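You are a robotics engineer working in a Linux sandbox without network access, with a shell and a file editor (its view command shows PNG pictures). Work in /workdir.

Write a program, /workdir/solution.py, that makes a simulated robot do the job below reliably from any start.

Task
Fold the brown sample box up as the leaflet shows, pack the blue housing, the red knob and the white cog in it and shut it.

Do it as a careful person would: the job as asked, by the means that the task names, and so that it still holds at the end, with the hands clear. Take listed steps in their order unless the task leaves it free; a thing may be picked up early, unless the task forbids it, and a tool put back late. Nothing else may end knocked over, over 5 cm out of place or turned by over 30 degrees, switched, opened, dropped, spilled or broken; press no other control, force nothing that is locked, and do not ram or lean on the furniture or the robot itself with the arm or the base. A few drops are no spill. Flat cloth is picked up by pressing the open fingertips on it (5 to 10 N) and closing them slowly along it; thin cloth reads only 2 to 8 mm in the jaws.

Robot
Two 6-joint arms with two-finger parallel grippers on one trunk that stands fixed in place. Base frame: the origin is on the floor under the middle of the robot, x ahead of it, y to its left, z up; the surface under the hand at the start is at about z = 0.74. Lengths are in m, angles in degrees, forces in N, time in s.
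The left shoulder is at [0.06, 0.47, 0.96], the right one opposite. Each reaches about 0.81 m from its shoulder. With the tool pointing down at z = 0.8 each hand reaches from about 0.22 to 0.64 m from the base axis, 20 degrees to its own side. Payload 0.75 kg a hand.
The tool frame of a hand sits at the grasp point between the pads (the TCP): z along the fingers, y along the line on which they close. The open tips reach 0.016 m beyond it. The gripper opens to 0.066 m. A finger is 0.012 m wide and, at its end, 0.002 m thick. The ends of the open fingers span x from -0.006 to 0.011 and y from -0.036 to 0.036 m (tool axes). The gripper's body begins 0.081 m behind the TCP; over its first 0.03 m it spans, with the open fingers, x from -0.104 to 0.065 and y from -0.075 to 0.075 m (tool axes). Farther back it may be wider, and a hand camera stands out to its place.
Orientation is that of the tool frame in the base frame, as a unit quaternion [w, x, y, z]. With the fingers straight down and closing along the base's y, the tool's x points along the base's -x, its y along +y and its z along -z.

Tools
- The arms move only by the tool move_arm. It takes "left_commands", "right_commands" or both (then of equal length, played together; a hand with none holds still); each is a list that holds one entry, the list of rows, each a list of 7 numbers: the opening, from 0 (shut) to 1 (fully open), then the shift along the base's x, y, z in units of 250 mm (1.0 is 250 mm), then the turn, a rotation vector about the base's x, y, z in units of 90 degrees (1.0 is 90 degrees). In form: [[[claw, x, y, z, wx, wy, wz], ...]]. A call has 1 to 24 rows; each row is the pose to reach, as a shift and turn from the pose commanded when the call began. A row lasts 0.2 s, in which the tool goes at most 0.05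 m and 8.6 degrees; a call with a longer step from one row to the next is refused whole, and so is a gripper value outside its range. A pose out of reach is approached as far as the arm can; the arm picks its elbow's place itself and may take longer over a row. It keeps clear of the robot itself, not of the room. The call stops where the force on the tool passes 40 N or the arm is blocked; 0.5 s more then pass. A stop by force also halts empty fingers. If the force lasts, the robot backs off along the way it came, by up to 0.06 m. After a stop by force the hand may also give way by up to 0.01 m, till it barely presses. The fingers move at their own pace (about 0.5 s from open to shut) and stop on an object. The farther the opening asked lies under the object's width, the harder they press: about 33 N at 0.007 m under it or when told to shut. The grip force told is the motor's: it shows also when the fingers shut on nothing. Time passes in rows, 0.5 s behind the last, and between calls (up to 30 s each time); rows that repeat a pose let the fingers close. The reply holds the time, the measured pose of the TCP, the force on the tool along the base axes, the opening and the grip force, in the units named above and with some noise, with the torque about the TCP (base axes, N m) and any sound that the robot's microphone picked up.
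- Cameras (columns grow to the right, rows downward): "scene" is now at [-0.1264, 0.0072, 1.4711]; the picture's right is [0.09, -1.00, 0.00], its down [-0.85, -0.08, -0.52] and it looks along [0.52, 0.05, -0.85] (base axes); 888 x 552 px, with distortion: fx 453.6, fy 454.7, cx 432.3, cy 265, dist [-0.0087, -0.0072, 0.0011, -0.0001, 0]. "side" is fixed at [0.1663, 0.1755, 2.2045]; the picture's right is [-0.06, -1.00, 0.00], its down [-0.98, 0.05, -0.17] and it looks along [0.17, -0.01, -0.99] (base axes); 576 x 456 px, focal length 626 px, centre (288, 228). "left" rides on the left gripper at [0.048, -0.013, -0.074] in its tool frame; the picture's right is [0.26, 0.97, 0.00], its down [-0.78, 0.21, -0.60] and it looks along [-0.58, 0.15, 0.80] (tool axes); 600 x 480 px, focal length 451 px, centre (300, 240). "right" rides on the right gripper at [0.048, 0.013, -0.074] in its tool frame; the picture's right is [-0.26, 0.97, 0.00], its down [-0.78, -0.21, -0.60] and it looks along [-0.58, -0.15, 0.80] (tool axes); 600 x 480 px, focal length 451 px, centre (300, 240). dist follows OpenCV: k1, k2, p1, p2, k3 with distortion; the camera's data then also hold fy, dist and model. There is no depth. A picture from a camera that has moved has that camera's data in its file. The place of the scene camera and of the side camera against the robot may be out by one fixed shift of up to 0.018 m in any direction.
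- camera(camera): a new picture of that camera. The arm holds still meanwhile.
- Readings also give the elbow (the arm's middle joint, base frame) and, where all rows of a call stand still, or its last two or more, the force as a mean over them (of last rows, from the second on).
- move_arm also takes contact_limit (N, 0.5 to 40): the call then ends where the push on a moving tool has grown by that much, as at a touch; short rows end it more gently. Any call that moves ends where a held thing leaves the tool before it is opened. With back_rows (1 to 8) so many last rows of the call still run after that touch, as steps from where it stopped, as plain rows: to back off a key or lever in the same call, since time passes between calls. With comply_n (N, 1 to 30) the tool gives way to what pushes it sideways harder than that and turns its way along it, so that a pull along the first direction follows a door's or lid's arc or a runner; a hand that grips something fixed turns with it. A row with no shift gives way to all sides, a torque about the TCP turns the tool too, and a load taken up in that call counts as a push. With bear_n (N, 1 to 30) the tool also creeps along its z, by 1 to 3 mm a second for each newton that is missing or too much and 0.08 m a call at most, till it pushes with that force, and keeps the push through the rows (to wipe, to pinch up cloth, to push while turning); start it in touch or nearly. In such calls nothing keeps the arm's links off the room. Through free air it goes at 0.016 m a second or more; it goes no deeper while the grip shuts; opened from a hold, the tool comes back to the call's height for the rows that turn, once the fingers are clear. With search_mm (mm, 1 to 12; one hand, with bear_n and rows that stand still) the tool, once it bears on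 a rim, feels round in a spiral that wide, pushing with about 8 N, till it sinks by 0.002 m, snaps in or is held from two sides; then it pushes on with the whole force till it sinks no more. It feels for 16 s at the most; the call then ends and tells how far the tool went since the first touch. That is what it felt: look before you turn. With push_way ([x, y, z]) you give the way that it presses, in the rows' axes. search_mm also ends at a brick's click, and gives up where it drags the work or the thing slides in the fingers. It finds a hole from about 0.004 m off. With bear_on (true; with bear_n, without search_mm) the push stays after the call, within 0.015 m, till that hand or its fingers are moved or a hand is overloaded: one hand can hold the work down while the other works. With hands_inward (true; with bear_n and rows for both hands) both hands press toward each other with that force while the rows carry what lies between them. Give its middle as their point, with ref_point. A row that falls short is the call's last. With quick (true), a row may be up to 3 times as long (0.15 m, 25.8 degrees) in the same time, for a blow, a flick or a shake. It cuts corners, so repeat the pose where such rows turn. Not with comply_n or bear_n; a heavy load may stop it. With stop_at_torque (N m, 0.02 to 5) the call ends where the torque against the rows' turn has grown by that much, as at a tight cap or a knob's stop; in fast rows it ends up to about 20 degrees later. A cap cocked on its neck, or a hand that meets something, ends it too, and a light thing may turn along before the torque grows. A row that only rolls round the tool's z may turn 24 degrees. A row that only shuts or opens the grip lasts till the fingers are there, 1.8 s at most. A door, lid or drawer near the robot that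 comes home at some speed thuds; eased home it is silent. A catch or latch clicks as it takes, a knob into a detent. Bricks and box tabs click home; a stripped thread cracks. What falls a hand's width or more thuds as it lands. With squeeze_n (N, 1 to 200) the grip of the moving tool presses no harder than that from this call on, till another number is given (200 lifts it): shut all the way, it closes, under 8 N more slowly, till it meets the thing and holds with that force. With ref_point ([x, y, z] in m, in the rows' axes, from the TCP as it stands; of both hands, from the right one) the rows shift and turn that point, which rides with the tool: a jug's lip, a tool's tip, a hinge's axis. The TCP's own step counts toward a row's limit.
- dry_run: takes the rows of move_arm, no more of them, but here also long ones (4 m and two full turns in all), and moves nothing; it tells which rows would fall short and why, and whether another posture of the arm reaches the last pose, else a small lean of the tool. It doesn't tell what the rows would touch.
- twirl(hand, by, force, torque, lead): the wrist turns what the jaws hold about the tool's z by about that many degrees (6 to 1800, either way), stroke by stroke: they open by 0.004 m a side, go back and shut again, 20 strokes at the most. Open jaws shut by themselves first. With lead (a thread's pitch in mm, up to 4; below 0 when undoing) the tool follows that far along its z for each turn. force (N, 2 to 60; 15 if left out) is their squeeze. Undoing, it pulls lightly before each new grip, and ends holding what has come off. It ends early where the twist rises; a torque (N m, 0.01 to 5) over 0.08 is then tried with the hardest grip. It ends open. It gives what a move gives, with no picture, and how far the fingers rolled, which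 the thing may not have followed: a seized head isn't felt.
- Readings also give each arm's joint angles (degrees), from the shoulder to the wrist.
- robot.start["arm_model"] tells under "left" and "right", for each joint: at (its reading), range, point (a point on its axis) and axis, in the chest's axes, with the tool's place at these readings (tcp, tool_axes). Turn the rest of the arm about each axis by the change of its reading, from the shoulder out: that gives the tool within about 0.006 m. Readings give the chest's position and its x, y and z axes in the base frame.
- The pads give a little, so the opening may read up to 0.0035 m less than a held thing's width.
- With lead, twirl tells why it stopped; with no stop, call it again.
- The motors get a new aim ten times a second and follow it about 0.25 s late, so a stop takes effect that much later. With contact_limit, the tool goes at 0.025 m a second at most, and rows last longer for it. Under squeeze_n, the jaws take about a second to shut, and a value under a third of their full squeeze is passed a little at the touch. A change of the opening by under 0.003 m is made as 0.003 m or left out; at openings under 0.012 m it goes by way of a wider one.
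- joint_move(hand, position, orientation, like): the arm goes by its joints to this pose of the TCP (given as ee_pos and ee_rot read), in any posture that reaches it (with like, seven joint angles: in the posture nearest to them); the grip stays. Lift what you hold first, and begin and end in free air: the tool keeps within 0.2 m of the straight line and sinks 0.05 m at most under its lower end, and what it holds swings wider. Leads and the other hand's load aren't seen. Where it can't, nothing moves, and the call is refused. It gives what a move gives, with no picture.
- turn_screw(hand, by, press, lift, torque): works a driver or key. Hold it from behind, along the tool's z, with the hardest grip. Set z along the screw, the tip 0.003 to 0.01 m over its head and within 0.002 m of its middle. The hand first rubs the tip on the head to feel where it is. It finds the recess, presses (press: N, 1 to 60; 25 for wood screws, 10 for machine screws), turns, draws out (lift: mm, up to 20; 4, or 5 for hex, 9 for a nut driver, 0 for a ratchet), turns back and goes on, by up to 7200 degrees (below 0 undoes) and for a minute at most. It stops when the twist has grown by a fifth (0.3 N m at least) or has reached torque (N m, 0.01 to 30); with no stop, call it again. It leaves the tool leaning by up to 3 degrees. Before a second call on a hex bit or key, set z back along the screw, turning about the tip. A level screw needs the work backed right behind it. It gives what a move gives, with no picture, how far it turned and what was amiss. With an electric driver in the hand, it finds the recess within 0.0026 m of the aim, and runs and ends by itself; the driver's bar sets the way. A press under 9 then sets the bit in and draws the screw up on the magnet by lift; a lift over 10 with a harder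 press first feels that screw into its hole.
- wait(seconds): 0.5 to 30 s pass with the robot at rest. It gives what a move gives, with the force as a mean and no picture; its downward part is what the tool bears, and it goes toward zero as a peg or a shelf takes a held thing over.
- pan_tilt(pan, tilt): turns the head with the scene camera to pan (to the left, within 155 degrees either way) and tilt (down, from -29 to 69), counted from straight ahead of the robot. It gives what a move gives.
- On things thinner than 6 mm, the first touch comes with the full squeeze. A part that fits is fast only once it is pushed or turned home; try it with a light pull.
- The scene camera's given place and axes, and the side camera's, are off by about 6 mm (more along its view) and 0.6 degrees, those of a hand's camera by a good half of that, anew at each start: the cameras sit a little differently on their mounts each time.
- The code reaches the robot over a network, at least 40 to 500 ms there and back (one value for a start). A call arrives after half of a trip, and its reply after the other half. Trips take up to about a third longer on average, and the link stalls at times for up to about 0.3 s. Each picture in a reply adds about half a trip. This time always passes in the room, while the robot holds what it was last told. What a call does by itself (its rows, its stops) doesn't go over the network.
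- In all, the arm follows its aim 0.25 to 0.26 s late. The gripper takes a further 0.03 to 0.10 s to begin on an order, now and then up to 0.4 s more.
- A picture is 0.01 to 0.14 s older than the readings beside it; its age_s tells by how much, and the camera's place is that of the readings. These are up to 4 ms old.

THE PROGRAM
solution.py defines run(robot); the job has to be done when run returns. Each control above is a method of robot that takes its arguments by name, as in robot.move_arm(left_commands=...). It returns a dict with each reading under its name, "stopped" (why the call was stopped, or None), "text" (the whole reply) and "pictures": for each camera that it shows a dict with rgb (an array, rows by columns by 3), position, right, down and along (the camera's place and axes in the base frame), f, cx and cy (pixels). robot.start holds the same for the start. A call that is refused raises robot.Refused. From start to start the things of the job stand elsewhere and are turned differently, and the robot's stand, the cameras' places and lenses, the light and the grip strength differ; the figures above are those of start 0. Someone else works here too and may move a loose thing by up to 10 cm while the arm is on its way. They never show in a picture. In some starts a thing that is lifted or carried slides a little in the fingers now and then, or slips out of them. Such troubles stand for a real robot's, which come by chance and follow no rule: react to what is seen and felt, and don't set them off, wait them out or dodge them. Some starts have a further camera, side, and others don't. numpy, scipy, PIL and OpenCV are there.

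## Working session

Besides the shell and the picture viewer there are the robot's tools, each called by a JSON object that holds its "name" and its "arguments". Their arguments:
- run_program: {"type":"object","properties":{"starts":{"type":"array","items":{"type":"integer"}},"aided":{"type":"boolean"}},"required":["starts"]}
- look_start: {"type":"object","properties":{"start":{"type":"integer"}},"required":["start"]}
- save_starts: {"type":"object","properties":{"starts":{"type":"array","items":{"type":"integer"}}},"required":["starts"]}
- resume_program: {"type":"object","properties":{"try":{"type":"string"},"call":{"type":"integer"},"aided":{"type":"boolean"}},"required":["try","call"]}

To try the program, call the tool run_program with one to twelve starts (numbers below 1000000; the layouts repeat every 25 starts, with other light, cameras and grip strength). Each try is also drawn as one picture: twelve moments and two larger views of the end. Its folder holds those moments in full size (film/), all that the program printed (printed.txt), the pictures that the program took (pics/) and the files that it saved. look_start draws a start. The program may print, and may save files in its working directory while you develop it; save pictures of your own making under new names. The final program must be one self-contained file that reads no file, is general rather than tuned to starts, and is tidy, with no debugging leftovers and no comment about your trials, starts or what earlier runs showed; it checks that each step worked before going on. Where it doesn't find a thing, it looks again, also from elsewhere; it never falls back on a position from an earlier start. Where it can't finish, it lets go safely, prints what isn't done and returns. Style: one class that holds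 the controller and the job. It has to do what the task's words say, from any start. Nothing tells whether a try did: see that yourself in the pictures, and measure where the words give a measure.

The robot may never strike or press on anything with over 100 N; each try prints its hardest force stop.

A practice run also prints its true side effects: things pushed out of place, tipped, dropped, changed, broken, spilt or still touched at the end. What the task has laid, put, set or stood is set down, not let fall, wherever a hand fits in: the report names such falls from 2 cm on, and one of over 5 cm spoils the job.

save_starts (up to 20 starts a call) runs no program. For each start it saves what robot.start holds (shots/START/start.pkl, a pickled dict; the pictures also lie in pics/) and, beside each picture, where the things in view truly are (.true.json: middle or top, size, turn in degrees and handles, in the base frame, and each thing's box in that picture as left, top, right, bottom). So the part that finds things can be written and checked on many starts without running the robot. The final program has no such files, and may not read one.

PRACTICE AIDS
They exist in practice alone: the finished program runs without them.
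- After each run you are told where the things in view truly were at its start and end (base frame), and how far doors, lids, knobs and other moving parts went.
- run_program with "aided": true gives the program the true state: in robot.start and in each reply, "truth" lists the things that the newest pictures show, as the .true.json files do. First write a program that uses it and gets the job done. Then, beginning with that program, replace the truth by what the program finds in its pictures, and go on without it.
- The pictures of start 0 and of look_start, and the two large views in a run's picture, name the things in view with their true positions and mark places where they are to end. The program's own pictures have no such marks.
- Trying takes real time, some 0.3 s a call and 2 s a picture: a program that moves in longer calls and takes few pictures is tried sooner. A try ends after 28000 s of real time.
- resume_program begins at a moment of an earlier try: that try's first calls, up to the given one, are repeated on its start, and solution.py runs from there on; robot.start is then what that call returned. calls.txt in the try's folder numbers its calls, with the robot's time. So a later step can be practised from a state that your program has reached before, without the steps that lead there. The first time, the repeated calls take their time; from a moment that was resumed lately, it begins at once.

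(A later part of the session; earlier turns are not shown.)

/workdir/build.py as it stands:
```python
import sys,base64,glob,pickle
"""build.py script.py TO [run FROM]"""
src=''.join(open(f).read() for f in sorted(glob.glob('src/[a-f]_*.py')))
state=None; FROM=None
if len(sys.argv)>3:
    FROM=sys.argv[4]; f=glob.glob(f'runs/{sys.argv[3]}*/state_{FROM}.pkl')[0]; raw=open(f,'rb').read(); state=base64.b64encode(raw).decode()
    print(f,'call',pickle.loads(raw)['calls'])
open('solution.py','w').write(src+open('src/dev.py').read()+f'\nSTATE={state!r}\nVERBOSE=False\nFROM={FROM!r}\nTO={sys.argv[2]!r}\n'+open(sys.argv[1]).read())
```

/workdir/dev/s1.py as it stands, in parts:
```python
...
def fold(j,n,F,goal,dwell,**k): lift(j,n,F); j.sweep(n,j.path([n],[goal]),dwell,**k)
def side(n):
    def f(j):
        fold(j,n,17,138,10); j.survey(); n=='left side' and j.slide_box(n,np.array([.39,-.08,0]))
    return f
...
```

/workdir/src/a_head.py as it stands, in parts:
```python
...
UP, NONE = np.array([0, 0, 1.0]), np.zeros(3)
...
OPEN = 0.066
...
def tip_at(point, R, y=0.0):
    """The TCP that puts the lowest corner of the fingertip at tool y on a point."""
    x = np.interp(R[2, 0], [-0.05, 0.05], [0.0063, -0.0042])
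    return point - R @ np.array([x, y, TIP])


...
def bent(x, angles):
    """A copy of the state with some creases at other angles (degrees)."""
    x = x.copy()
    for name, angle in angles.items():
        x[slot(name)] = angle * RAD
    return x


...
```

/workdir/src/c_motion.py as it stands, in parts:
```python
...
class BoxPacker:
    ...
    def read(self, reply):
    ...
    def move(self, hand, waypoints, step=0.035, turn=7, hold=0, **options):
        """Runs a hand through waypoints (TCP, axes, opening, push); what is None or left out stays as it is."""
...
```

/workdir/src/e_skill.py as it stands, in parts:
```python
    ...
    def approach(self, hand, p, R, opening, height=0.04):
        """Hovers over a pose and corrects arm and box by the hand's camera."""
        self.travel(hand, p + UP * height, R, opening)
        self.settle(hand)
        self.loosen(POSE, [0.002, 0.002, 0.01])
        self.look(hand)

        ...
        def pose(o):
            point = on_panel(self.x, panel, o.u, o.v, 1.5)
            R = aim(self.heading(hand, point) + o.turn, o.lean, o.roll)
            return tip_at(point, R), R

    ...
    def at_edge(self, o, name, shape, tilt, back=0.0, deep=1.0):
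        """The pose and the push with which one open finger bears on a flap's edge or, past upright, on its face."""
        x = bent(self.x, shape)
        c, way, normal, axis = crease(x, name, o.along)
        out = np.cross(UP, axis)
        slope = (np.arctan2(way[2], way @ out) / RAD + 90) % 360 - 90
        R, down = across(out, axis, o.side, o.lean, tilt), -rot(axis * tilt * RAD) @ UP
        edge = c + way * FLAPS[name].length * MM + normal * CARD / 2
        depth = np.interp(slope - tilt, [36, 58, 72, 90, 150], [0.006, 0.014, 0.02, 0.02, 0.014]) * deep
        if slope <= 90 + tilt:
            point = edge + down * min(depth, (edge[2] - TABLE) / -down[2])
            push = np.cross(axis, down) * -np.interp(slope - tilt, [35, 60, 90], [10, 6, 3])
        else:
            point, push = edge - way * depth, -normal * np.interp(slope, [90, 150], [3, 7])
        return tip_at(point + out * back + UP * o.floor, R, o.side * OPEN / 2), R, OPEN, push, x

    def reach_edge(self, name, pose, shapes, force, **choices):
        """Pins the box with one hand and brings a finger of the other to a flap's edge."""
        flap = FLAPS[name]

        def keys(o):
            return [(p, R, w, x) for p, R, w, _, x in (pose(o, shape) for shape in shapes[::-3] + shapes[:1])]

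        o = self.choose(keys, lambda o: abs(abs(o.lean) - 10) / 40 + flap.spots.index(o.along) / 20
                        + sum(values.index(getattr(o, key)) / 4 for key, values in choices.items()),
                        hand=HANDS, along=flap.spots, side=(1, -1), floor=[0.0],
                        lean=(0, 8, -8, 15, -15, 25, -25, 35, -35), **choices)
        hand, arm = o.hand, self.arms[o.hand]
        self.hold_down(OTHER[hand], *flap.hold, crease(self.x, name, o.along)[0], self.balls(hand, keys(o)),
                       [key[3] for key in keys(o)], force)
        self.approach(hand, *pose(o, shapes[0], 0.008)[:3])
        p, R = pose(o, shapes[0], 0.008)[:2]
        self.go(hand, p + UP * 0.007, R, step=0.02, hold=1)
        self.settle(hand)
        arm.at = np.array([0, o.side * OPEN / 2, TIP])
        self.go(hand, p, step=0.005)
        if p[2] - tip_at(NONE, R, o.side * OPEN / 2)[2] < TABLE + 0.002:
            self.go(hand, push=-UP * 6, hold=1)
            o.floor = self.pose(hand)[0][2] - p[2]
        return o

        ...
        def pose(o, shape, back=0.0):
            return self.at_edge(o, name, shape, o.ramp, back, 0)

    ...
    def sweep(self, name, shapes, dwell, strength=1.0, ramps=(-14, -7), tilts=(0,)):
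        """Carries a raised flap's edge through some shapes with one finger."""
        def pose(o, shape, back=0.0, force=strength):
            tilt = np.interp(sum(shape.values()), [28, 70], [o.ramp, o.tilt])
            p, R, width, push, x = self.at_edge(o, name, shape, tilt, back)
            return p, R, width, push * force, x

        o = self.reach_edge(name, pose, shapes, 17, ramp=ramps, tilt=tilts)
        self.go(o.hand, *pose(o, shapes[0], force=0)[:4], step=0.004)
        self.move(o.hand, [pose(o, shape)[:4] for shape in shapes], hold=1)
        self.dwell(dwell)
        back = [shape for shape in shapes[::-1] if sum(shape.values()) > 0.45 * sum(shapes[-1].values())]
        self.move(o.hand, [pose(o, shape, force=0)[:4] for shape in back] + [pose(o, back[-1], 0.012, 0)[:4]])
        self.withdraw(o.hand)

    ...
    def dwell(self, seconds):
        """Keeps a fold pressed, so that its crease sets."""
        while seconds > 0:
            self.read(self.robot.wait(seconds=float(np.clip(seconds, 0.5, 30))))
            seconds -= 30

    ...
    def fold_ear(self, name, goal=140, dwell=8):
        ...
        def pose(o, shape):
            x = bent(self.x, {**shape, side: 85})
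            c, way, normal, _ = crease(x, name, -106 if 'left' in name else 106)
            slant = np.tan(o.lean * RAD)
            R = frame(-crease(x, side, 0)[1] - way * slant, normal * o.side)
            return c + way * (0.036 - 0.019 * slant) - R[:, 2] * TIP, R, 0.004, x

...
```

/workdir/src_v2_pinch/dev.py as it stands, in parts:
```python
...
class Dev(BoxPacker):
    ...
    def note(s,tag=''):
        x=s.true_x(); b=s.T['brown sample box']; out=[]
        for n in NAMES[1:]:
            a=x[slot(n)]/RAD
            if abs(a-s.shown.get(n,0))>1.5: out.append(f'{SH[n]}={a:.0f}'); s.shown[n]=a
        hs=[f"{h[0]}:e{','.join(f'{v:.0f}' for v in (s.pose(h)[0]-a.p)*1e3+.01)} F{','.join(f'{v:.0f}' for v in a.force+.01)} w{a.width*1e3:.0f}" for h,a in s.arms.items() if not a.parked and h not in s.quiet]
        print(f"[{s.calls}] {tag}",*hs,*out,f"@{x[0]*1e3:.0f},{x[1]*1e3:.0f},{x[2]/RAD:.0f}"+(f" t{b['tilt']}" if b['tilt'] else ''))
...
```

```bash
cd /workdir; cat src/b_image.py src/d_see.py src/dev.py; cat dev/lg.py dev/fake.py
```

```text
def outline_samples(step=0.004):
    """Rows of panel, point, outward normal, and whether a crease joins another panel there."""
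    rows = []
    for i, outline in enumerate(OUTLINES):
        for a, b in zip(outline, np.roll(outline, -1, 0)):
            count = max(1, int(np.linalg.norm(b - a) / step))
            normal = unit([b[1] - a[1], a[0] - b[0]])
            points = a + np.outer((np.arange(count) + 0.5) / count, b - a)
            beyond = np.broadcast_to(points + normal * 3e-4, (len(NAMES), count, 2))
            joined = (flat_depth(beyond) < 0).any(0)
            rows += [(i, *p, 0, *normal, 0, j) for p, j in zip(points, joined)]
    return np.array(rows)


SAMPLES = outline_samples()


def first_hit(frames, eye, points):
    """The share of the way from the eye to each point at which card is met, and the panel that is met."""
    turns, shifts = frames
    start = np.einsum('pj,pjk->pk', eye - shifts, turns)[:, None]
    way = (points - eye) @ turns
    slope = np.where(np.abs(way[..., 2]) < 1e-9, 1e-9, way[..., 2])
    share = (np.sign(start[..., 2]) * CARD / 2 - start[..., 2]) / slope
    share[(share <= 0) | (flat_depth(start[..., :2] + share[..., None] * way[..., :2]) > 0)] = np.inf
    return share.min(0), np.where(np.isfinite(share.min(0)), share.argmin(0), -1)


# ---------------------------------------------------------------- pictures

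def camera_axes(picture):
    u, _, vt = np.linalg.svd(np.column_stack([picture['right'], picture['down'], picture['along']]))
    return u @ vt


def project(picture, eye, axes, points):
    d = (points - eye) @ axes
    z = np.maximum(d[:, 2], 1e-3)
    x, y = d[:, 0] / z, d[:, 1] / z
    if picture.get('dist') is not None:
        k1, k2, p1, p2, k3 = picture['dist']
        r2 = np.minimum(x * x + y * y, 3)
        k = 1 + r2 * (k1 + r2 * (k2 + r2 * k3))
        x, y = x * k + 2 * p1 * x * y + p2 * (r2 + 2 * x * x), y * k + p1 * (r2 + 2 * y * y) + 2 * p2 * x * y
    return np.c_[picture['cx'] + picture['f'] * x, picture['cy'] + picture.get('fy', picture['f']) * y]


def brownness(rgb):
    r, g, b = cv2.split(cv2.GaussianBlur(rgb.astype(np.float32), (0, 0), 0.8))
    return r - b - 0.6 * np.abs(r + b - 2 * g)


def find_edges(image, pixels, normals, reach, mask=None):
    """The steepest fall of an image along each normal within reach of each pixel, and its height."""
    steps = np.arange(-reach - 1.5, reach + 1.6, 0.5)
    line = pixels[:, None] + normals[:, None] * steps[None, :, None]
    at = [line[..., 1], line[..., 0]]
    values = map_coordinates(image, at, order=1, cval=np.nan)
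    if mask is not None:
        values[map_coordinates(mask, at, order=0) > 0] = np.nan
    fall = np.nan_to_num(values[:, :-4] - values[:, 4:])
    peak, rows = fall.argmax(1), np.arange(len(fall))
    k = np.clip(peak, 1, fall.shape[1] - 2)
    a, b, c = fall[rows, k - 1], fall[rows, k], fall[rows, k + 1]
    shift = steps[k + 2] + 0.25 * np.clip((a - c) / np.minimum(a - 2 * b + c, -1e-6), -1, 1)
    return pixels + normals * shift[:, None], b * (peak == k)


def across_line(tangents):
    return np.c_[tangents[:, 1], -tangents[:, 0]] / (np.linalg.norm(tangents, axis=1)[:, None] + 1e-12)


def robust_fit(residuals, x, prior, information, scale, free):
    for _ in range(3):
        r = residuals(x)
        slopes = np.zeros((len(r), len(x)))
        for k in free:
            slopes[:, k] = (residuals(x + 1e-5 * np.eye(len(x))[k]) - r) / 1e-5
        weight = 1 / (scale ** 2 + r ** 2) / (1 + (r / scale / 2) ** 2)
        total = slopes.T @ (slopes * weight[:, None]) + information
        x = x - np.linalg.solve(total, slopes.T @ (weight * r) + information @ (x - prior))
    return x, total, r


def finger_edges(width):
    """Points on the fingers' outlines as a hand camera sees them, and the outlines' directions (tool axes)."""
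    points, directions, half = [], [], width / 2 / MM + 0.37
    for s in (1, -1):
        a, b, c = np.array([[6.3, s * half, 16], [-4.2, s * half, 16], [6.3, s * (half + 0.84), 16]])
        for p, q, count in ((b, a, 8), (b + [-3.25, 0, -25], b, 12), (c, c + [5.25, s * 10.25, -25], 12)):
            points += [p + t * (q - p) for t in np.linspace(0.15, 0.85, count)]
            directions += [s * unit(q - p)] * count
    return np.array(points) * MM, np.array(directions)


def finger_mask(picture, mount, width):
    mask = np.zeros(picture['rgb'].shape[:2], np.uint8)
    slices = ((16, -4.2, 6.3, 1), (-35, -11, 18, 23), (-50, -13, 28, 35))
    for s in (1, -1):
        hull = np.array([(x, s * (width / 2 / MM + y), z) for z, x0, x1, y1 in slices for x in (x0, x1) for y in (0, y1)])
        cv2.fillConvexPoly(mask, cv2.convexHull(project(picture, *mount, hull * MM).astype(np.int32)), 1)
    return cv2.dilate(mask, np.ones((9, 9)))


def fit_mount(picture, mount, width):
    """Where a hand camera truly sits, from the dark fingers before the card; None if they are not made out."""
    image = -cv2.GaussianBlur(picture['rgb'][..., 0].astype(np.float32), (0, 0), 1.0)
    points, directions = finger_edges(width)
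    information = np.diag(1 / np.array([0.003, 0.003, 0.006, 0.006, 0.006, 0.006]) ** 2)

    def moved(m):
        return mount[0] + mount[1] @ m[:3], mount[1] @ rot(m[3:])

    m = np.zeros(6)
    for reach in (50, 40, 30, 20, 14, 10, 7, 5, 4, 3):
        pixels = project(picture, *moved(m), points)
        normals = across_line(project(picture, *moved(m), points + directions * 1e-4) - pixels)
        found, height = find_edges(image, pixels, normals, reach)
        seen = height > 10
        m, _, r = robust_fit(lambda m: ((project(picture, *moved(m), points) - found) * normals).sum(1)[seen],
                             m, np.zeros(6), information, max(1, reach / 4), range(6))
    return moved(m) if seen.mean() > 0.7 and np.median(np.abs(r)) < 0.8 else None

    # ------------------------------------------------------------ seeing

    def loosen(self, part, by):
        i = np.arange(len(self.x))[part]
        self.spread[i, i] += np.square(by)

    def viewpoint(self, camera, picture, x):
        if camera == 'scene':
            axes = camera_axes(picture)
            return np.array(picture['position']) + axes @ x[HEAD][:3], axes @ rot(x[HEAD][3:])
        arm = self.arms[camera]
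        p, R = forward(arm, arm.q + x[JOINTS[camera]])
        return p + R @ arm.mount[0], R @ arm.mount[1]

    def calibrate(self, hand):
        arm = self.arms[hand]

        def keys(o):
            p = on_panel(self.x, 'base', 0, o.v, 90)
            return [(p, aim(self.heading(hand, p), o.lean), OPEN, self.x)]

        o = self.choose(keys, lambda o: abs(o.v - 50) / 300 + o.lean / 30, hand=[hand], v=(-60, 0, 60, 120, 200),
                        lean=(0, 10, 20, 30))
        self.travel(hand, *keys(o)[0][:3])
        picture = self.picture(hand)
        arm.mount = fit_mount(picture, arm.mount, arm.width) or arm.mount
        self.look(hand, picture)

    def look(self, camera, picture=None, reaches=(40, 28, 20, 12, 8, 5, 4, 3)):
        picture = picture or self.picture(camera)
        image, mask = brownness(picture['rgb']), None
        if camera in HANDS:
            self.loosen(JOINTS[camera], np.array([0.15, 0.2, 0.2, 0.3, 0.3, 0.3]) * RAD)
            mask = finger_mask(picture, self.arms[camera].mount, self.arms[camera].width)
        samples = SAMPLES[SAMPLES[:, 7] == 0]
        panel, x, information = samples[:, 0].astype(int), self.x.copy(), np.linalg.inv(self.spread)

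        def world(x, points):
            turns, shifts = panel_frames(x)
            return np.einsum('nij,nj->ni', turns[panel], points) + shifts[panel]

        free = [k for k in np.r_[SHAPE, JOINTS.get(camera, HEAD)] if self.spread[k, k] > 1e-7]
        for reach in reaches:
            eye, axes = self.viewpoint(camera, picture, x)
            frames = panel_frames(x)
            face = np.sign(((eye - frames[1]) * frames[0][:, :, 2]).sum(1))[panel]
            points = samples[:, 1:4] + np.outer(face, UP * CARD / 2)
            rim, beyond = world(x, points), world(x, points + samples[:, 4:7] * 0.005)
            pixels = project(picture, eye, axes, rim)
            normals = across_line(project(picture, eye, axes, world(x, points + np.cross(UP, samples[:, 4:7]) * 1e-4)) - pixels)
            normals *= np.sign(((project(picture, eye, axes, beyond) - pixels) * normals).sum(1))[:, None]
            found, height = find_edges(image, pixels, normals, reach, mask)
            seen = ((height > 15) & ((rim - eye) @ axes[:, 2] > 0.03) & (first_hit(frames, eye, rim)[0] > 0.98)
                    & (first_hit(frames, eye, beyond)[1] < 0))
            x, total, r = robust_fit(
                lambda x: ((project(picture, *self.viewpoint(camera, picture, x), world(x, points)) - found) * normals).sum(1)[seen],
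                x, self.x, information, max(2, reach / 4), free)
        self.x, self.spread = x, np.linalg.inv(total)
        for hand, arm in self.arms.items():
            arm.p, arm.R = forward(arm, arm.aim + x[JOINTS[hand]])


import pickle, base64, time, traceback
np.set_printoptions(suppress=True,linewidth=200,precision=2)
SH={'left front ear':'lfe','right front ear':'rfe','left back ear':'lbe','right back ear':'rbe','left side':'ls','right side':'rs','front wall':'fw','wall top':'wt','inner wall':'iw','back wall':'bw','lid':'lid','left lid wing':'lw','right lid wing':'rw','lid flap':'fl'}
class Tap:
    def __init__(s,r,job): s.r,s.job,s.start,s.Refused=r,job,r.start,r.Refused
    def __getattr__(s,n):
        def f(**kw):
            r=getattr(s.r,n)(**kw); s.job.tap(n,r); return r
        return f
class Dev(BoxPacker):
    quiet=()
    def __init__(s,robot,state=None):
        s.T={}; s.calls=0; s.log=[]; s.shown={}; s.tap('start',robot.start); s.calls=0
        if state: s.__dict__.update(pickle.loads(base64.b64decode(state))); s.robot=Tap(robot,s); s.log=[]
        else: BoxPacker.__init__(s,Tap(robot,s))
    def tap(s,n,r):
        s.calls+=1
        for t in r.get('truth') or []: s.T[t['name']]=t
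        for l in r.get('text','').split('\n'):
            if any(k in l for k in('click','thud','sound','crack')) and n!='start': print('   SOUND',l[:150])
        s.log.append({k:v for k,v in r.items() if k!='pictures'}|{'call':s.calls,'cams':{c:{k:v for k,v in p.items() if k!='rgb'} for c,p in r.get('pictures',{}).items()},'T':dict(s.T),
          'state':pickle.dumps({k:v for k,v in s.__dict__.items() if k in('x','spread','arms','items','leaflet')}) if n=='camera' else None})
    def true_x(s):
        x=np.zeros(17); b=s.T.get('brown sample box')
        if b: x[:3]=[*b['centre'][:2],b['yaw']*RAD]
        for n,t in s.T.items():
            if 'now' in t: x[slot(n[17:])]=t['now']*RAD
        return x
    def truth(s,pose=True):
        x=s.true_x(); s.x[ANGLES]=x[ANGLES]
        if pose: s.x[POSE]=x[POSE]
        for n,t in s.T.items():
            if n in('blue housing','red knob','white cog'): k=n.split()[1]; s.items[k]=SimpleNamespace(centre=np.array(t['centre']),yaw=t['yaw']*RAD,radius=ITEMS[k].radius)
    def survey(s):
        for h in HANDS: s.park(h)
        s.picture('scene'); s.truth()
    def note(s,tag=''):
        x=s.true_x(); b=s.T['brown sample box']; out=[]
        for n in NAMES[1:]:
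            a=x[slot(n)]/RAD
            if abs(a-s.shown.get(n,0))>1.5: out.append(f'{SH[n]}={a:.0f}'); s.shown[n]=a
        hs=[f"{h[0]}:e{','.join(f'{v:.0f}' for v in (s.pose(h)[0]-a.p)*1e3+.01)} F{','.join(f'{v:.0f}' for v in a.force+.01)} w{a.width*1e3:.0f}" for h,a in s.arms.items() if not a.parked and h not in s.quiet]
        print(f"[{s.calls}] {tag}",*hs,*out,f"@{x[0]*1e3:.0f},{x[1]*1e3:.0f},{x[2]/RAD:.0f}"+(f" t{b['tilt']}" if b['tilt'] else ''))
    def dwell(s,t):
        s.note('peak'); BoxPacker.dwell(s,t)
    def choose(s,*a,**k):
        t=time.time(); o=BoxPacker.choose(s,*a,**k)
        if VERBOSE or o.cost>2: print('   ',' '.join(f'{k[:4]}={v:.3g}' if not isinstance(v,str) else v for k,v in o.__dict__.items()),f'{time.time()-t:.0f}s')
        return o
    def mark(s,tag):
        s.note('== '+tag); pickle.dump({k:v for k,v in s.__dict__.items() if k not in('robot','log')},open(f'state_{tag}.pkl','wb'))
def run(robot):
    j=Dev(robot,STATE)
    try: script(j)
    except Exception as e: print(repr(e)[:300],[(f.name,f.lineno) for f in traceback.extract_tb(e.__traceback__)][-4:]); j.note('fail')
    pickle.dump(j.log,open('log.pkl','wb'))
import sys,pickle,glob,numpy as np
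from scipy.spatial.transform import Rotation as Ro
d=glob.glob(f'/workdir/runs/{sys.argv[1]}*')[0]; L=pickle.load(open(d+'/log.pkl','rb')); a,b=int(sys.argv[2]),int(sys.argv[3]); h=sys.argv[4]
SH={'left front ear':'lfe','right front ear':'rfe','left back ear':'lbe','right back ear':'rbe','left side':'ls','right side':'rs','front wall':'fw','wall top':'wt','inner wall':'iw','back wall':'bw','lid':'lid','left lid wing':'lw','right lid wing':'rw','lid flap':'fl'}
last={}
for l in L:
    if not a<=l['call']<=b: continue
    T=l['T']; ang={SH[n[17:]]:t['now'] for n,t in T.items() if 'now' in t}; ch=' '.join(f'{k}={v:.1f}' for k,v in ang.items() if abs(v-last.get(k,0))>.6); last.update({k:v for k,v in ang.items() if abs(v-last.get(k,0))>.6}); B=T['brown sample box']
    s=f"{l['call']} "
    if h+'_ee_pos' in l: s+=f"{np.round(np.array(l[h+'_ee_pos'])*1e3,1).tolist()} F{np.round(l[h+'_force']).astype(int).tolist()} w{l[h+'_gripper_width']*1e3:.1f} g{l[h+'_finger_force']:.0f}"
    else: s+=' '.join(l['cams'])
    print(s,ch,f"@{B['centre'][0]*1e3:.0f},{B['centre'][1]*1e3:.0f},{B['yaw']:.0f}",B['tilt'] or '')
"""kinematic stand-in for the robot: checks that the code runs and shows what the planner picks"""
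import sys,pickle,numpy as np,os
from scipy.spatial.transform import Rotation as Ro
exec(open('solution.py').read()); os.chdir('/tmp')
class Fake:
    class Refused(Exception): pass
    def __init__(s,n):
        s.start=pickle.load(open(f'/workdir/shots/{n}/start.pkl','rb')); s.s=dict(s.start); s.s.pop('pictures'); s.rows=0
        import json; T=json.load(open(f'/workdir/shots/{n}/pics/000_scene.true.json')); s.start['truth']=T if isinstance(T,list) else T['things']
    def move_arm(s,**k):
        for h in HANDS:
            if h+'_commands' in k:
                rows=np.array(k[h+'_commands'][0]); s.rows+=len(rows); d=np.diff(np.vstack([np.zeros(7),rows]),axis=0)
                assert np.linalg.norm(d[:,1:4],axis=1).max()<=.2001 and len(rows)<=24
                r=rows[-1]; s.s[h+'_ee_pos']=list(s.s[h+'_ee_pos']+r[1:4]*.25); q=s.s[h+'_ee_rot']
                q=(Ro.from_rotvec(r[4:]*np.pi/2)*Ro.from_quat([*q[1:],q[0]])).as_quat(); s.s[h+'_ee_rot']=[q[3],*q[:3]]; s.s[h+'_gripper_width']=r[0]*.066
        return dict(s.s,text='')
    def joint_move(s,hand,position,orientation,like): s.s[hand+'_ee_pos']=position; s.s[hand+'_ee_rot']=orientation; return dict(s.s,text='')
    def wait(s,**k): return dict(s.s,text='')
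    pan_tilt=wait
    def camera(s,camera): return {'pictures':{camera:s.start['pictures'][camera]}}
STICTION*=0; DRAG*=0; SAG*=0; STIFFNESS=STIFFNESS*1e6
Dev.look=lambda *a,**k:0; Dev.note=lambda s,t='':t.startswith('==') and print(t,s.robot.r.rows*.2); fit_mount=lambda *a:None
first=[1]; t0=Dev.truth; VERBOSE=True
def truth(s,pose=True):
    if first: first.pop(); t0(s)
Dev.truth=truth
def after(name,f):
    g=getattr(Dev,name,None)
    def w(s,*a,**k):
        print(name,*[x for x in a if isinstance(x,str)]); r=g(s,*a,**k); s.x=bent(s.x,f(*a)); return r
    if g: setattr(Dev,name,w)
after('prise',lambda n,*a:{n:12}); after('sweep',lambda n,sh,*a:{k:.6*(v-12)+4 for k,v in sh[-1].items()}); after('fold_ear',lambda n,*a:{n:80}); after('slide_box',lambda *a:{}); after('transfer',lambda *a:{})
after('raise_front',lambda:dict(zip(FRONT,(45,20,20)))); after('roll_front',lambda:dict(zip(FRONT,(90,90,90))))
after('fold_wing',lambda n,*a:{n:95}); after('fold_flap',lambda *a:{'lid flap':100}); after('raise_lid',lambda *a:{'back wall':14,'lid':5}); after('shut_lid',lambda *a:{'back wall':90,'lid':90})
run(Fake(int(sys.argv[1])))
```

```bash
cd /workdir; python3 dev/lg.py 042 238 292 right; cat runs/042_start4/printed.txt | head -60; ls runs/042_start4 runs/042_start4/pics runs/042_start4/film
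```

```text
238 [300.9, -417.0, 951.4] F[8, 3, 0] w0.0 g26 lbe=79.9 ls=79.6 lfe=79.3 rbe=79.4 rfe=76.4 rs=80.6 @364,-4,-1 
239 [300.9, -417.0, 951.4] F[9, 2, 0] w0.0 g25  @364,-4,-1 
240 [300.9, -417.0, 951.4] F[8, 3, 0] w0.0 g25  @364,-4,-1 
241 left  @364,-4,-1 
242 [300.9, -417.0, 951.4] F[8, 2, 0] w0.0 g26  @364,-4,-1 
243 [300.9, -417.0, 951.4] F[8, 2, 0] w0.0 g26  @364,-4,-1 
244 [300.9, -417.0, 951.4] F[8, 4, -1] w0.0 g26  @364,-4,-1 
245 [300.9, -417.0, 951.4] F[9, 2, -1] w0.0 g26  @364,-4,-1 
246 [300.9, -417.0, 951.4] F[8, 3, -1] w0.0 g25  @364,-4,-1 
247 [357.4, -170.0, 804.2] F[-7, -5, 2] w65.7 g0  @364,-4,-1 
248 [360.7, -170.2, 804.4] F[-7, -6, 2] w65.7 g0  @364,-4,-1 
249 right  @364,-4,-1 
250 [363.4, -171.7, 771.5] F[0, 1, 3] w65.7 g0  @364,-4,-1 
251 [363.4, -173.8, 774.5] F[9, 6, -6] w65.7 g0  @364,-4,-1 
252 [362.7, -171.7, 772.0] F[-6, -6, 3] w65.7 g0  @364,-4,-1 
253 [363.2, -171.0, 764.7] F[-7, -6, 4] w65.7 g0  @364,-4,-1 
254 [363.9, -170.7, 762.9] F[2, 1, 6] w65.9 g1  @364,-4,-1 
255 [363.9, -170.8, 762.8] F[2, 1, 5] w65.9 g0  @364,-4,-1 
256 [364.0, -163.0, 762.9] F[-6, -18, 9] w66.1 g1  @364,-4,-1 
257 [359.2, -134.6, 815.5] F[1, -2, -6] w65.7 g0 wt=11.5 @364,-4,-1 
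258 [362.3, -164.2, 805.5] F[8, 8, -5] w65.7 g0  @364,-4,-1 
259 [362.5, -165.5, 864.5] F[0, 1, -7] w65.7 g0  @364,-4,-1 
260 [306.4, -418.5, 951.9] F[9, 2, 0] w65.7 g0  @364,-4,-1 
261 [306.4, -418.5, 951.9] F[8, 3, 0] w65.7 g0  @364,-4,-1 
262 [306.4, -418.5, 951.9] F[9, 2, -2] w65.7 g0  @364,-4,-1 
263 scene  @364,-4,-1 
264 [306.4, -418.5, 951.9] F[8, 3, 0] w65.7 g0  @364,-4,-1 
265 [306.4, -418.5, 951.9] F[8, 3, 0] w65.7 g0  @364,-4,-1 
266 [306.4, -418.5, 951.9] F[8, 3, 0] w65.7 g0  @364,-4,-1 
267 [306.4, -418.5, 951.9] F[8, 3, -1] w65.7 g0  @364,-4,-1 
268 left  @364,-4,-1 
269 [306.4, -418.5, 951.9] F[8, 3, 0] w65.7 g0  @364,-4,-1 
270 [306.4, -418.5, 951.9] F[8, 3, -2] w65.7 g0  @364,-4,-1 
271 [306.4, -418.5, 951.9] F[8, 2, -1] w65.7 g0  @364,-4,-1 
272 [306.4, -418.5, 951.9] F[9, 3, 0] w65.7 g0  @364,-4,-1 
273 [306.3, -418.5, 951.9] F[8, 2, 1] w65.7 g0  @364,-4,-1 
274 [364.0, -180.2, 815.6] F[-6, -5, 5] w65.7 g0  @364,-4,-1 
275 [361.2, -179.0, 820.4] F[9, 3, -6] w65.7 g0  @364,-4,-1 
276 [360.6, -179.3, 817.3] F[-1, -1, 5] w65.7 g0  @364,-4,-1 
277 right  @364,-4,-1 
278 [357.4, -182.3, 780.3] F[2, -1, 5] w65.9 g0 wt=6.2 iw=-0.7 @364,-4,-1 
279 [357.4, -182.8, 785.6] F[-1, 0, -8] w65.7 g0 wt=9.3 iw=0.4 @364,-4,-1 
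280 [358.7, -182.3, 780.6] F[-5, -3, 5] w65.7 g0 wt=5.8 iw=-0.8 @364,-4,-1 
281 [359.3, -183.1, 774.6] F[-6, -5, 8] w65.5 g0 wt=2.4 iw=-2.7 @364,-4,-1 
282 [360.2, -182.8, 774.1] F[-10, -15, 15] w65.5 g0  @364,-4,-1 
283 [359.2, -38.2, 840.9] F[-6, -6, 3] w65.7 g0 wt=13.9 iw=0.8 @365,-4,0 
284 [360.6, -34.9, 824.4] F[-7, -6, 3] w65.7 g0  @365,-4,0 
285 [360.6, -34.9, 824.4] F[-6, -8, 3] w65.7 g0  @365,-4,-1 
286 [359.4, -113.8, 861.1] F[9, 6, -6] w65.7 g0  @365,-4,-1 
287 [361.9, -112.6, 923.6] F[0, 1, -7] w65.7 g0  @365,-4,-1 
288 [306.2, -418.1, 951.6] F[8, 2, 0] w65.7 g0  @365,-4,-1 
289 [306.2, -418.1, 951.6] F[8, 2, -1] w65.7 g0  @365,-4,-1 
290 [306.2, -418.1, 951.6] F[8, 3, 0] w65.7 g0  @365,-4,-1 
291 [306.2, -418.1, 951.6] F[8, 2, -1] w65.7 g0  @365,-4,-1 
292 scene  @365,-4,-1 
[257] prised l:e1,-1,2 F5,-4,18 w0 r:e-2,19,10 F1,-2,-6 w66 wt=12 @364,-4,-1
[263] lift @364,-4,-1
[284] peak l:e-1,2,2 F-1,3,21 w0 r:e0,-1,-6 F-7,-6,3 w66 wt=14 @365,-4,0
[292] == raised @365,-4,-1
    right alon=0 side=1 lean=-20 cost=860 0s
RuntimeError('the right hand was stopped: out of reach') [('roll_front', 816), ('approach', 631), ('travel', 549), ('move', 459)]
[303] fail l:e0,0,0 F3,-1,14 w0 r:e0,0,0 F-4,-5,5 w63 @365,-4,-1
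runs/042_start4:
calls.txt
film
film.png
log.pkl
pics
printed.txt
solution.py
state_raised.pkl

runs/042_start4/film:
00_264s.png
01_296s.png
02_316s.png
03_354s.png
04_374s.png
05_420s.png
06_443s.png
07_490s.png
08_518s.png
09_558s.png
10_591s.png
11_615s.png

runs/042_start4/pics:
284_scene.json
284_scene.png
288_left.json
288_left.png
296_right.json
296_right.png
311_scene.json
311_scene.png
316_left.json
316_left.png
325_right.json
325_right.png
342_scene.json
342_scene.png
346_left.json
346_left.png
```

View /workdir/start0/pics/000_scene.png

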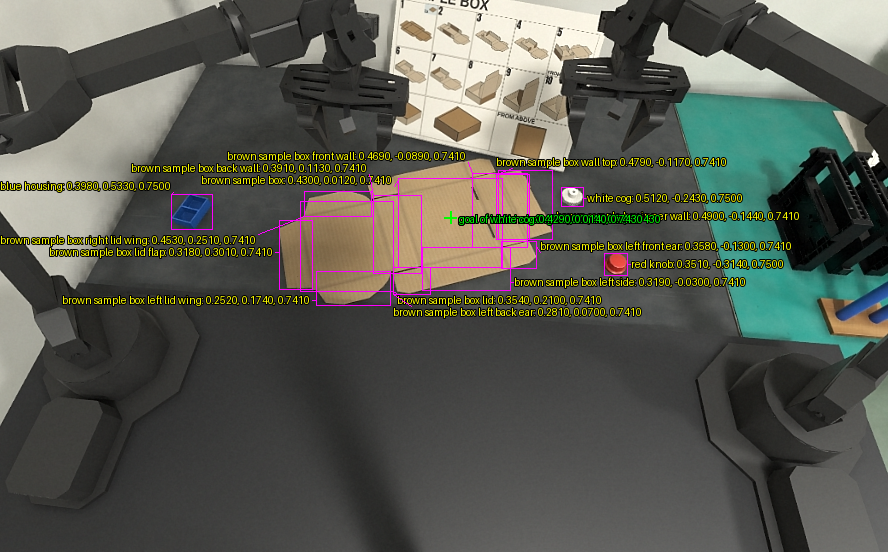

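```bash
cd /workdir; python3 - <<'E'
import re
p='src/e_skill.py'; s=open(p).read()
s=s.replace("""        return tip_at(point + out * back + UP * o.floor, R, o.side * OPEN / 2), R, OPEN, push, x
""","""        if back:
            point = point + out * (back + max((edge - point) @ out, 0))
        return tip_at(point + UP * o.floor, R, o.side * OPEN / 2), R, OPEN, push, x
""")
s=s.replace("""        self.approach(hand, *pose(o, shapes[0], 0.008)[:3])
        p, R = pose(o, shapes[0], 0.008)[:2]""","""        self.approach(hand, *pose(o, shapes[0], 0.01)[:3])
        p, R = pose(o, shapes[0], 0.01)[:2]""")
s=s.replace("""        self.move(o.hand, [pose(o, shape)[:4] for shape in shapes], hold=1)
        self.dwell(dwell)""","""        for i in range(0, len(shapes), 4):
            self.move(o.hand, [pose(o, shape)[:4] for shape in shapes[i:i + 4]], hold=1)
            self.note('sw')
        self.dwell(dwell)""")
open(p,'w').write(s)
p='src/dev.py'; s=open(p).read()
s=s.replace("        return o\n","        if o.cost>12: raise RuntimeError('no way')\n        return o\n")
open(p,'w').write(s)
E
python3 build.py dev/s1.py rolled 041 rbe
```

```text
runs/041_start4/state_rbe.pkl call 237
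```

{"name": "resume_program", "arguments": {"try": "041_start4", "call": 237, "aided": true}}

```text
start 4: the program ran to its end; ended at 645 s after 85 calls; force stops 0; side effects: none; picture: runs/043_start4/film.png
truly, at the start (base frame, m): brown sample box middle [0.435, -0.02, 0.741], turned -2.0 degrees; blue housing middle [0.62, 0.39, 0.75], turned 100.0 degrees; brown sample box inside top [0.435, -0.019, 0.743], turned -2.0 degrees; red knob middle [0.516, -0.27, 0.75], turned -91.0 degrees; white cog middle [0.295, -0.218, 0.75], turned -129.0 degrees; brown sample box left back ear middle [0.321, 0.091, 0.741], turned to 0.0 degrees (shut 90.0, open 0.0); brown sample box left lid wing middle [0.335, 0.198, 0.741], turned to 0.0 degrees (shut 90.0, open 0.0); brown sample box back wall middle [0.438, 0.088, 0.741], turned to -0.0 degrees (shut 90.0, open 0.0); brown sample box left side middle [0.317, -0.016, 0.741], turned to 0.0 degrees (shut 90.0, open 0.0); brown sample box lid middle [0.442, 0.191, 0.741], turned to 0.0 degrees (shut 90.0, open 0.0); brown sample box left front ear middle [0.313, -0.124, 0.741], turned to -0.0 degrees (shut 90.0, open 0.0); brown sample box front wall middle [0.431, -0.129, 0.741], turned to -0.0 degrees (shut 90.0, open 0.0); brown sample box wall top middle [0.43, -0.158, 0.741], turned to -0.0 degrees (shut 90.0, open 0.0); brown sample box inner wall middle [0.429, -0.188, 0.741], turned to -0.0 degrees (shut 90.0, open 0.0); brown sample box lid flap middle [0.446, 0.289, 0.741], turned to 0.0 degrees (shut 90.0, open 0.0); brown sample box right back ear middle [0.556, 0.083, 0.741], turned to 0.0 degrees (shut 90.0, open 0.0)
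truly, at the end (base frame, m): brown sample box middle [0.365, -0.003, 0.742], turned -1.0 degrees; blue housing middle [0.62, 0.39, 0.75], turned 100.0 degrees; brown sample box inside top [0.365, -0.002, 0.743], turned -1.0 degrees; red knob middle [0.562, -0.378, 0.75], turned -60.0 degrees; white cog middle [0.499, -0.439, 0.75], turned -128.0 degrees; brown sample box lid flap middle [0.37, 0.306, 0.742], turned to 0.0 degrees (shut 90.0, open 0.0); brown sample box left lid wing middle [0.261, 0.213, 0.742], turned to 0.0 degrees (shut 90.0, open 0.0); brown sample box lid middle [0.368, 0.208, 0.742], turned to -0.0 degrees (shut 90.0, open 0.0); brown sample box wall top middle [0.363, -0.118, 0.787], turned to 16.8 degrees (shut 90.0, open 0.0); brown sample box right lid wing middle [0.475, 0.209, 0.742], turned to 0.0 degrees (shut 90.0, open 0.0); brown sample box inner wall middle [0.363, -0.101, 0.809], turned to 63.5 degrees (shut 90.0, open 0.0); spacer tube middle [0.325, -0.757, 0.828], turned -90.0 degrees; brown sample box front wall middle [0.363, -0.101, 0.763], turned to 52.9 degrees (shut 90.0, open 0.0); brown sample box left front ear middle [0.296, -0.085, 0.773], turned to 80.7 degrees (shut 90.0, open 0.0); brown sample box left back ear middle [0.298, 0.081, 0.773], turned to 79.9 degrees (shut 90.0, open 0.0); brown sample box back wall middle [0.366, 0.105, 0.742], turned to 0.0 degrees (shut 90.0, open 0.0)
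truly, parts that move: brown sample box left back ear turns from 90 (shut) to 0 (open) degrees: 0 at the start, 0 to 79.9 on the way, 79.9 at the end; brown sample box left lid wing turns from 90 (shut) to 0 (open) degrees: 0 at the start, 0 to 0 on the way, 0 at the end; brown sample box back wall turns from 90 (shut) to 0 (open) degrees: -0 at the start, -0 to -0 on the way, 0 at the end; brown sample box left side turns from 90 (shut) to 0 (open) degrees: 0 at the start, 0 to 85.7 on the way, 79.7 at the end; brown sample box lid turns from 90 (shut) to 0 (open) degrees: 0 at the start, 0 to 0 on the way, -0 at the end; brown sample box left front ear turns from 90 (shut) to 0 (open) degrees: -0 at the start, -0 to 104.8 on the way, 80.7 at the end; brown sample box front wall turns from 90 (shut) to 0 (open) degrees: -0 at the start, -0 to 93.1 on the way, 52.9 at the end; brown sample box wall top turns from 90 (shut) to 0 (open) degrees: -0 at the start, -0 to 36.3 on the way, 16.8 at the end
[257] prised l:e1,-1,2 F4,-3,19 w0 r:e0,14,9 F2,-6,-4 w66 fw=3 wt=36 iw=18 @364,-3,-1
[263] lift fw=0 wt=12 iw=2 @364,-3,-1
[282] sw l:e-1,-0,2 F2,-2,13 w0 r:e3,-1,2 F3,1,-8 w66 fw=8 wt=19 iw=6 @364,-3,-1
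[283] sw l:e-1,-0,2 F1,-2,13 w0 r:e2,-3,-1 F0,-1,-9 w66 fw=27 wt=23 iw=8 @364,-3,-1
[284] sw l:e-1,-0,2 F2,-3,13 w0 r:e2,-2,-1 F1,-2,-6 w66 fw=50 wt=25 rs=79 rfe=78 @364,-3,-1
[285] sw l:e-1,-0,2 F2,-1,13 w0 r:e4,-2,-1 F-7,-8,3 w66 fw=75 ls=77 lfe=85 rs=77 rfe=85 @364,-3,-1
[286] sw l:e-1,-0,2 F2,-2,13 w0 r:e4,-2,-0 F-6,-7,5 w66 fw=90 lfe=94 rfe=94 @364,-3,-1
[287] sw l:e-1,-0,2 F2,-2,13 w0 r:e4,-0,2 F-6,-7,8 w65 fw=93 wt=36 iw=22 lfe=102 rfe=102 @364,-3,-1
[288] sw l:e-0,-0,2 F3,-3,12 w0 r:e5,-1,7 F-10,-14,19 w65 wt=28 iw=54 lfe=104 rs=78 rfe=104 @364,-3,-1
[288] peak l:e-0,-0,2 F3,-3,12 w0 r:e5,-1,7 F-10,-14,19 w65 @364,-3,-1
[296] == raised fw=53 wt=17 iw=33 ls=80 lfe=81 rs=81 rfe=82 @364,-3,-1
[310] roll l:e-1,1,2 F-6,7,17 w0 r:e2,1,-1 F-5,-5,6 w54 fw=76 wt=21 iw=39 ls=78 lfe=86 rfe=86 @364,-3,-1
[311] roll l:e-1,1,2 F-7,7,18 w0 r:e6,-2,1 F-6,-9,5 w51 fw=91 wt=24 iw=57 lfe=95 rfe=96 @364,-3,-1
[312] roll l:e-1,1,2 F-6,8,18 w0 r:e8,-0,8 F-6,-11,14 w44 wt=19 iw=82 ls=80 lfe=93 rfe=93 @364,-3,-1
[313] roll l:e-0,1,1 F-7,7,18 w0 r:e8,3,17 F-8,-13,23 w40 wt=16 iw=94 @364,-3,-1
[314] roll l:e-0,1,1 F-6,8,18 w0 r:e8,7,23 F1,2,16 w36 fw=89 wt=18 iw=101 ls=82 lfe=90 rfe=90 @364,-3,-1
[315] roll l:e-0,1,1 F-7,7,18 w0 r:e8,9,22 F-8,-12,26 w31 wt=22 iw=106 rs=83 @364,-3,-1
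[316] pinch l:e-0,1,1 F-6,7,18 w0 r:e8,6,16 F-1,-3,23 w25 wt=32 iw=112 ls=85 rs=85 @364,-3,-1
[317] open l:e-1,1,2 F-6,8,18 w0 r:e8,7,15 F6,8,-1 w30 iw=109 @364,-3,-1
[322] == rolled fw=53 wt=17 iw=64 ls=80 lfe=81 rs=81 rfe=82 @365,-3,-1
```

```bash
cd /workdir; python3 - <<'E'
p='src/e_skill.py'; s=open(p).read()
s=s.replace("""        for i in range(0, len(shapes), 4):
            self.move(o.hand, [pose(o, shape)[:4] for shape in shapes[i:i + 4]], hold=1)
            self.note('sw')
""","""        self.move(o.hand, [pose(o, shape)[:4] for shape in shapes], hold=1)
""")
s=s.replace("np.interp(slope, [90, 150], [3, 7])","np.interp(slope, [90, 155], [3, 9])")
s=s.replace("x = bent(self.x, {**shape, side: 85})","x = bent(self.x, {**shape, side: 88})")
open(p,'w').write(s)
p='dev/s1.py'; s=open(p).read()
s=s.replace("fold(j,n,17,138,10)","fold(j,n,17,155,10 if n=='left side' else 60)")
open(p,'w').write(s)
E
python3 build.py dev/s1.py mid 027 first
```

```text
runs/027_start4/state_first.pkl call 43
```

{"name": "resume_program", "arguments": {"try": "027_start4", "call": 43, "aided": true}}

```text
start 4: the program ran to its end; ended at 426 s after 159 calls; force stops 0; side effects: none; picture: runs/044_start4/film.png
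truly, at the start (base frame, m): brown sample box middle [0.435, -0.02, 0.741], turned -2.0 degrees; blue housing middle [0.62, 0.39, 0.75], turned 100.0 degrees; brown sample box inside top [0.435, -0.019, 0.743], turned -2.0 degrees; red knob middle [0.516, -0.27, 0.75], turned -91.0 degrees; white cog middle [0.295, -0.218, 0.75], turned -129.0 degrees; brown sample box left back ear middle [0.321, 0.091, 0.741], turned to 0.0 degrees (shut 90.0, open 0.0); brown sample box left lid wing middle [0.335, 0.198, 0.741], turned to 0.0 degrees (shut 90.0, open 0.0); brown sample box back wall middle [0.438, 0.088, 0.741], turned to -0.0 degrees (shut 90.0, open 0.0); brown sample box left side middle [0.317, -0.016, 0.741], turned to 0.0 degrees (shut 90.0, open 0.0); brown sample box lid middle [0.442, 0.191, 0.741], turned to 0.0 degrees (shut 90.0, open 0.0); brown sample box left front ear middle [0.313, -0.124, 0.741], turned to -0.0 degrees (shut 90.0, open 0.0); brown sample box front wall middle [0.431, -0.129, 0.741], turned to -0.0 degrees (shut 90.0, open 0.0); brown sample box wall top middle [0.43, -0.158, 0.741], turned to -0.0 degrees (shut 90.0, open 0.0); brown sample box inner wall middle [0.429, -0.188, 0.741], turned to -0.0 degrees (shut 90.0, open 0.0); brown sample box lid flap middle [0.446, 0.289, 0.741], turned to 0.0 degrees (shut 90.0, open 0.0); brown sample box right back ear middle [0.556, 0.083, 0.741], turned to 0.0 degrees (shut 90.0, open 0.0)
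truly, at the end (base frame, m): brown sample box middle [0.368, -0.004, 0.742], turned -1.0 degrees; blue housing middle [0.62, 0.39, 0.75], turned 100.0 degrees; brown sample box inside top [0.368, -0.002, 0.743], turned -1.0 degrees; red knob middle [0.562, -0.378, 0.75], turned -60.0 degrees; white cog middle [0.499, -0.439, 0.75], turned -128.0 degrees; brown sample box lid flap middle [0.375, 0.305, 0.742], turned to 0.0 degrees (shut 90.0, open 0.0); brown sample box left lid wing middle [0.266, 0.213, 0.742], turned to 0.0 degrees (shut 90.0, open 0.0); brown sample box lid middle [0.373, 0.207, 0.741], turned to -0.0 degrees (shut 90.0, open 0.0); brown sample box inner wall middle [0.364, -0.172, 0.742], turned to 0.0 degrees (shut 90.0, open 0.0); brown sample box right lid wing middle [0.481, 0.208, 0.742], turned to 0.2 degrees (shut 90.0, open 0.0); brown sample box wall top middle [0.365, -0.142, 0.742], turned to 0.0 degrees (shut 90.0, open 0.0); brown sample box left front ear middle [0.266, -0.109, 0.768], turned to -13.1 degrees (shut 90.0, open 0.0); spacer tube middle [0.325, -0.757, 0.828], turned -90.0 degrees; brown sample box left back ear middle [0.271, 0.105, 0.768], turned to -13.1 degrees (shut 90.0, open 0.0); brown sample box front wall middle [0.366, -0.112, 0.742], turned to 0.0 degrees (shut 90.0, open 0.0); brown sample box back wall middle [0.371, 0.104, 0.742], turned to -0.0 degrees (shut 90.0, open 0.0)
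truly, parts that move: brown sample box left back ear turns from 90 (shut) to 0 (open) degrees: 0 at the start, -27.9 to 0.1 on the way, -13.1 at the end; brown sample box left lid wing turns from 90 (shut) to 0 (open) degrees: 0 at the start, 0 to 0 on the way, 0 at the end; brown sample box back wall turns from 90 (shut) to 0 (open) degrees: -0 at the start, -0 to 0.1 on the way, -0 at the end; brown sample box left side turns from 90 (shut) to 0 (open) degrees: 0 at the start, 0 to 146.8 on the way, 87.2 at the end; brown sample box lid turns from 90 (shut) to 0 (open) degrees: 0 at the start, 0 to 0.1 on the way, -0 at the end; brown sample box left front ear turns from 90 (shut) to 0 (open) degrees: -0 at the start, -27.9 to 0.1 on the way, -13.1 at the end; brown sample box front wall turns from 90 (shut) to 0 (open) degrees: -0 at the start, -0 to -0 on the way, 0 at the end; brown sample box wall top turns from 90 (shut) to 0 (open) degrees: -0 at the start, -0 to -0 on the way, 0 at the end
[64] prised l:e1,1,-1 F13,-6,16 w0 r:e10,-3,9 F-13,-2,-0 w66 ls=41 @436,-20,-1
[70] lift ls=16 @436,-20,-1
[89] peak l:e1,-3,1 F5,-3,13 w0 r:e-6,3,-0 F-12,-9,17 w66 ls=143 lfe=-17 lbe=-17 @436,-19,-1
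[109] == ls ls=87 lfe=-13 lbe=-13 @393,-83,-1
[129] prised l:e-0,-0,1 F-6,3,19 w0 r:e-34,27,-9 F13,9,-8 w66 @392,-83,-1
[135] lift @392,-83,-1
[156] prised l:e-0,1,1 F-11,8,26 w0 r:e-5,-4,3 F24,0,-4 w66 rs=32 @390,-83,-2
[162] lift rs=10 @390,-83,-3
[180] peak l:e-1,-2,2 F6,-8,13 w0 r:e5,1,4 F6,0,19 w66 rs=140 rfe=-10 rbe=-10 @387,-83,-4
[189] == rs rs=88 rfe=-13 rbe=-13 @386,-83,-4
[202] == mid @368,-4,-1
```

```bash
cd /workdir; python3 dev/lg.py 044 82 93 right; echo; python3 dev/lg.py 044 120 130 right; echo;  python3 dev/lg.py 044 146 157 right; echo; python3 dev/lg.py 044 174 185 right
```

```text
82 [309.7, -38.8, 817.6] F[6, 11, -4] w66.1 g0 ls=16.1 @436,-20,-1 
83 right  @436,-20,-1 
84 [307.8, -37.7, 781.0] F[1, 1, 4] w66.1 g0  @436,-20,-1 
85 [306.8, -33.8, 789.2] F[2, 5, -7] w66.1 g0  @436,-20,-1 
86 [305.0, -35.6, 779.5] F[1, 1, 4] w66.1 g0  @436,-20,-1 
87 [304.6, -35.5, 773.0] F[1, 2, 4] w66.1 g0  @436,-20,-1 
88 [315.2, -35.7, 774.8] F[-5, -10, 2] w66.1 g0  @436,-20,-1 
89 [403.3, -35.1, 780.1] F[-12, -9, 16] w66.1 g0 lbe=-16.7 ls=143.1 lfe=-16.7 @436,-19,-1 
90 [405.0, -35.3, 778.8] F[-10, -8, 14] w66.1 g0 lbe=-27.9 ls=146.8 lfe=-27.9 @436,-19,-1 
91 [343.3, -35.8, 789.4] F[8, 12, -6] w66.1 g0 lbe=-13.1 ls=87.2 lfe=-13.2 @436,-19,-1 
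92 [341.5, -38.0, 849.3] F[1, 1, -6] w66.1 g0  @436,-19,-1 
93 [301.9, -415.0, 951.2] F[5, 2, -1] w66.1 g0  @436,-19,-1 

120 [520.9, -147.3, 807.2] F[-16, -7, 2] w66.1 g0 lbe=-13.1 ls=87.2 lfe=-13.2 @393,-83,-1 
121 right  @393,-83,-1 
122 [517.8, -147.2, 768.3] F[-9, -5, 4] w66.1 g0  @393,-83,-1 
123 [518.8, -145.5, 772.0] F[7, 4, -7] w66.1 g0  @393,-83,-1 
124 [517.0, -147.1, 767.3] F[-8, -5, 4] w66.1 g0  @393,-83,-1 
125 [518.8, -146.6, 763.5] F[-12, -6, 6] w65.7 g0  @393,-83,-1 
126 [519.2, -146.5, 763.3] F[-8, -5, 11] w65.5 g0  @393,-83,-1 
127 [519.3, -146.5, 763.4] F[-12, -4, 11] w65.5 g0  @393,-83,-1 
128 [506.5, -146.7, 763.6] F[25, 4, -1] w66.1 g0  @393,-83,-1 
129 [466.7, -119.5, 780.5] F[13, 9, -8] w66.1 g0  @392,-83,-1 
130 [516.7, -147.8, 788.3] F[-14, -7, 2] w66.1 g0  @392,-83,-1 

146 [517.0, -147.5, 805.1] F[18, 8, -6] w66.1 g0 lbe=-13.1 ls=87.2 lfe=-13.2 @392,-83,-1 
147 [518.5, -147.3, 802.7] F[-14, -7, 2] w66.1 g0  @392,-83,-1 
148 right  @392,-83,-1 
149 [513.9, -147.5, 766.0] F[3, 1, 3] w66.1 g0  @392,-83,-1 
150 [517.4, -145.6, 768.4] F[-14, -7, 3] w66.1 g0  @392,-83,-1 
151 [514.5, -146.4, 769.2] F[18, 8, -7] w66.1 g0  @392,-83,-1 
152 [514.0, -146.7, 763.6] F[-13, -8, 9] w65.3 g0  @392,-83,-1 
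153 [514.2, -146.6, 763.4] F[-2, -2, 14] w65.0 g0  @392,-83,-1 
154 [514.3, -146.7, 763.3] F[-2, -3, 13] w65.0 g0  @392,-83,-1 
155 [502.8, -149.1, 763.6] F[20, -1, -3] w66.1 g0  @391,-83,-2 
156 [495.1, -150.0, 791.9] F[24, 0, -4] w66.1 g0 rs=31.7 @390,-83,-2 
157 [509.3, -145.6, 790.1] F[-12, -6, 3] w66.1 g0 rs=10.5 @390,-83,-2 

174 right lbe=-13.1 ls=87.1 lfe=-13.1 rs=10.5 @390,-83,-3 
175 [514.4, -131.4, 771.3] F[0, 0, 2] w66.1 g0  @390,-83,-3 
176 [512.2, -132.0, 770.5] F[11, 6, -7] w66.1 g0  @390,-83,-2 
177 [510.0, -128.8, 770.5] F[7, 4, -7] w66.1 g0  @390,-83,-2 
178 [508.7, -128.9, 761.5] F[-12, -8, 5] w65.9 g0  @390,-83,-2 
179 [502.1, -128.5, 763.7] F[16, 10, -6] w66.1 g0  @390,-83,-2 
180 [417.2, -125.2, 779.8] F[6, 0, 19] w66.1 g0 rbe=-10.5 rfe=-10.5 rs=140.5 @387,-83,-4 
181 [415.4, -125.0, 777.1] F[4, -2, 15] w66.1 g0 rbe=-27.9 rfe=-27.9 rs=146.8 @387,-83,-4 
182 [415.3, -125.0, 777.1] F[1, 0, 15] w66.1 g0  @386,-83,-4 
183 [474.7, -127.0, 787.6] F[-10, -7, 3] w66.1 g0 rbe=-13.3 rfe=-13.3 rs=87.7 @386,-83,-4 
184 [475.9, -127.1, 850.5] F[2, 1, -6] w66.1 g0  @386,-83,-4 
185 [304.1, -416.5, 949.7] F[9, 2, -1] w66.1 g0  @386,-83,-4 
```

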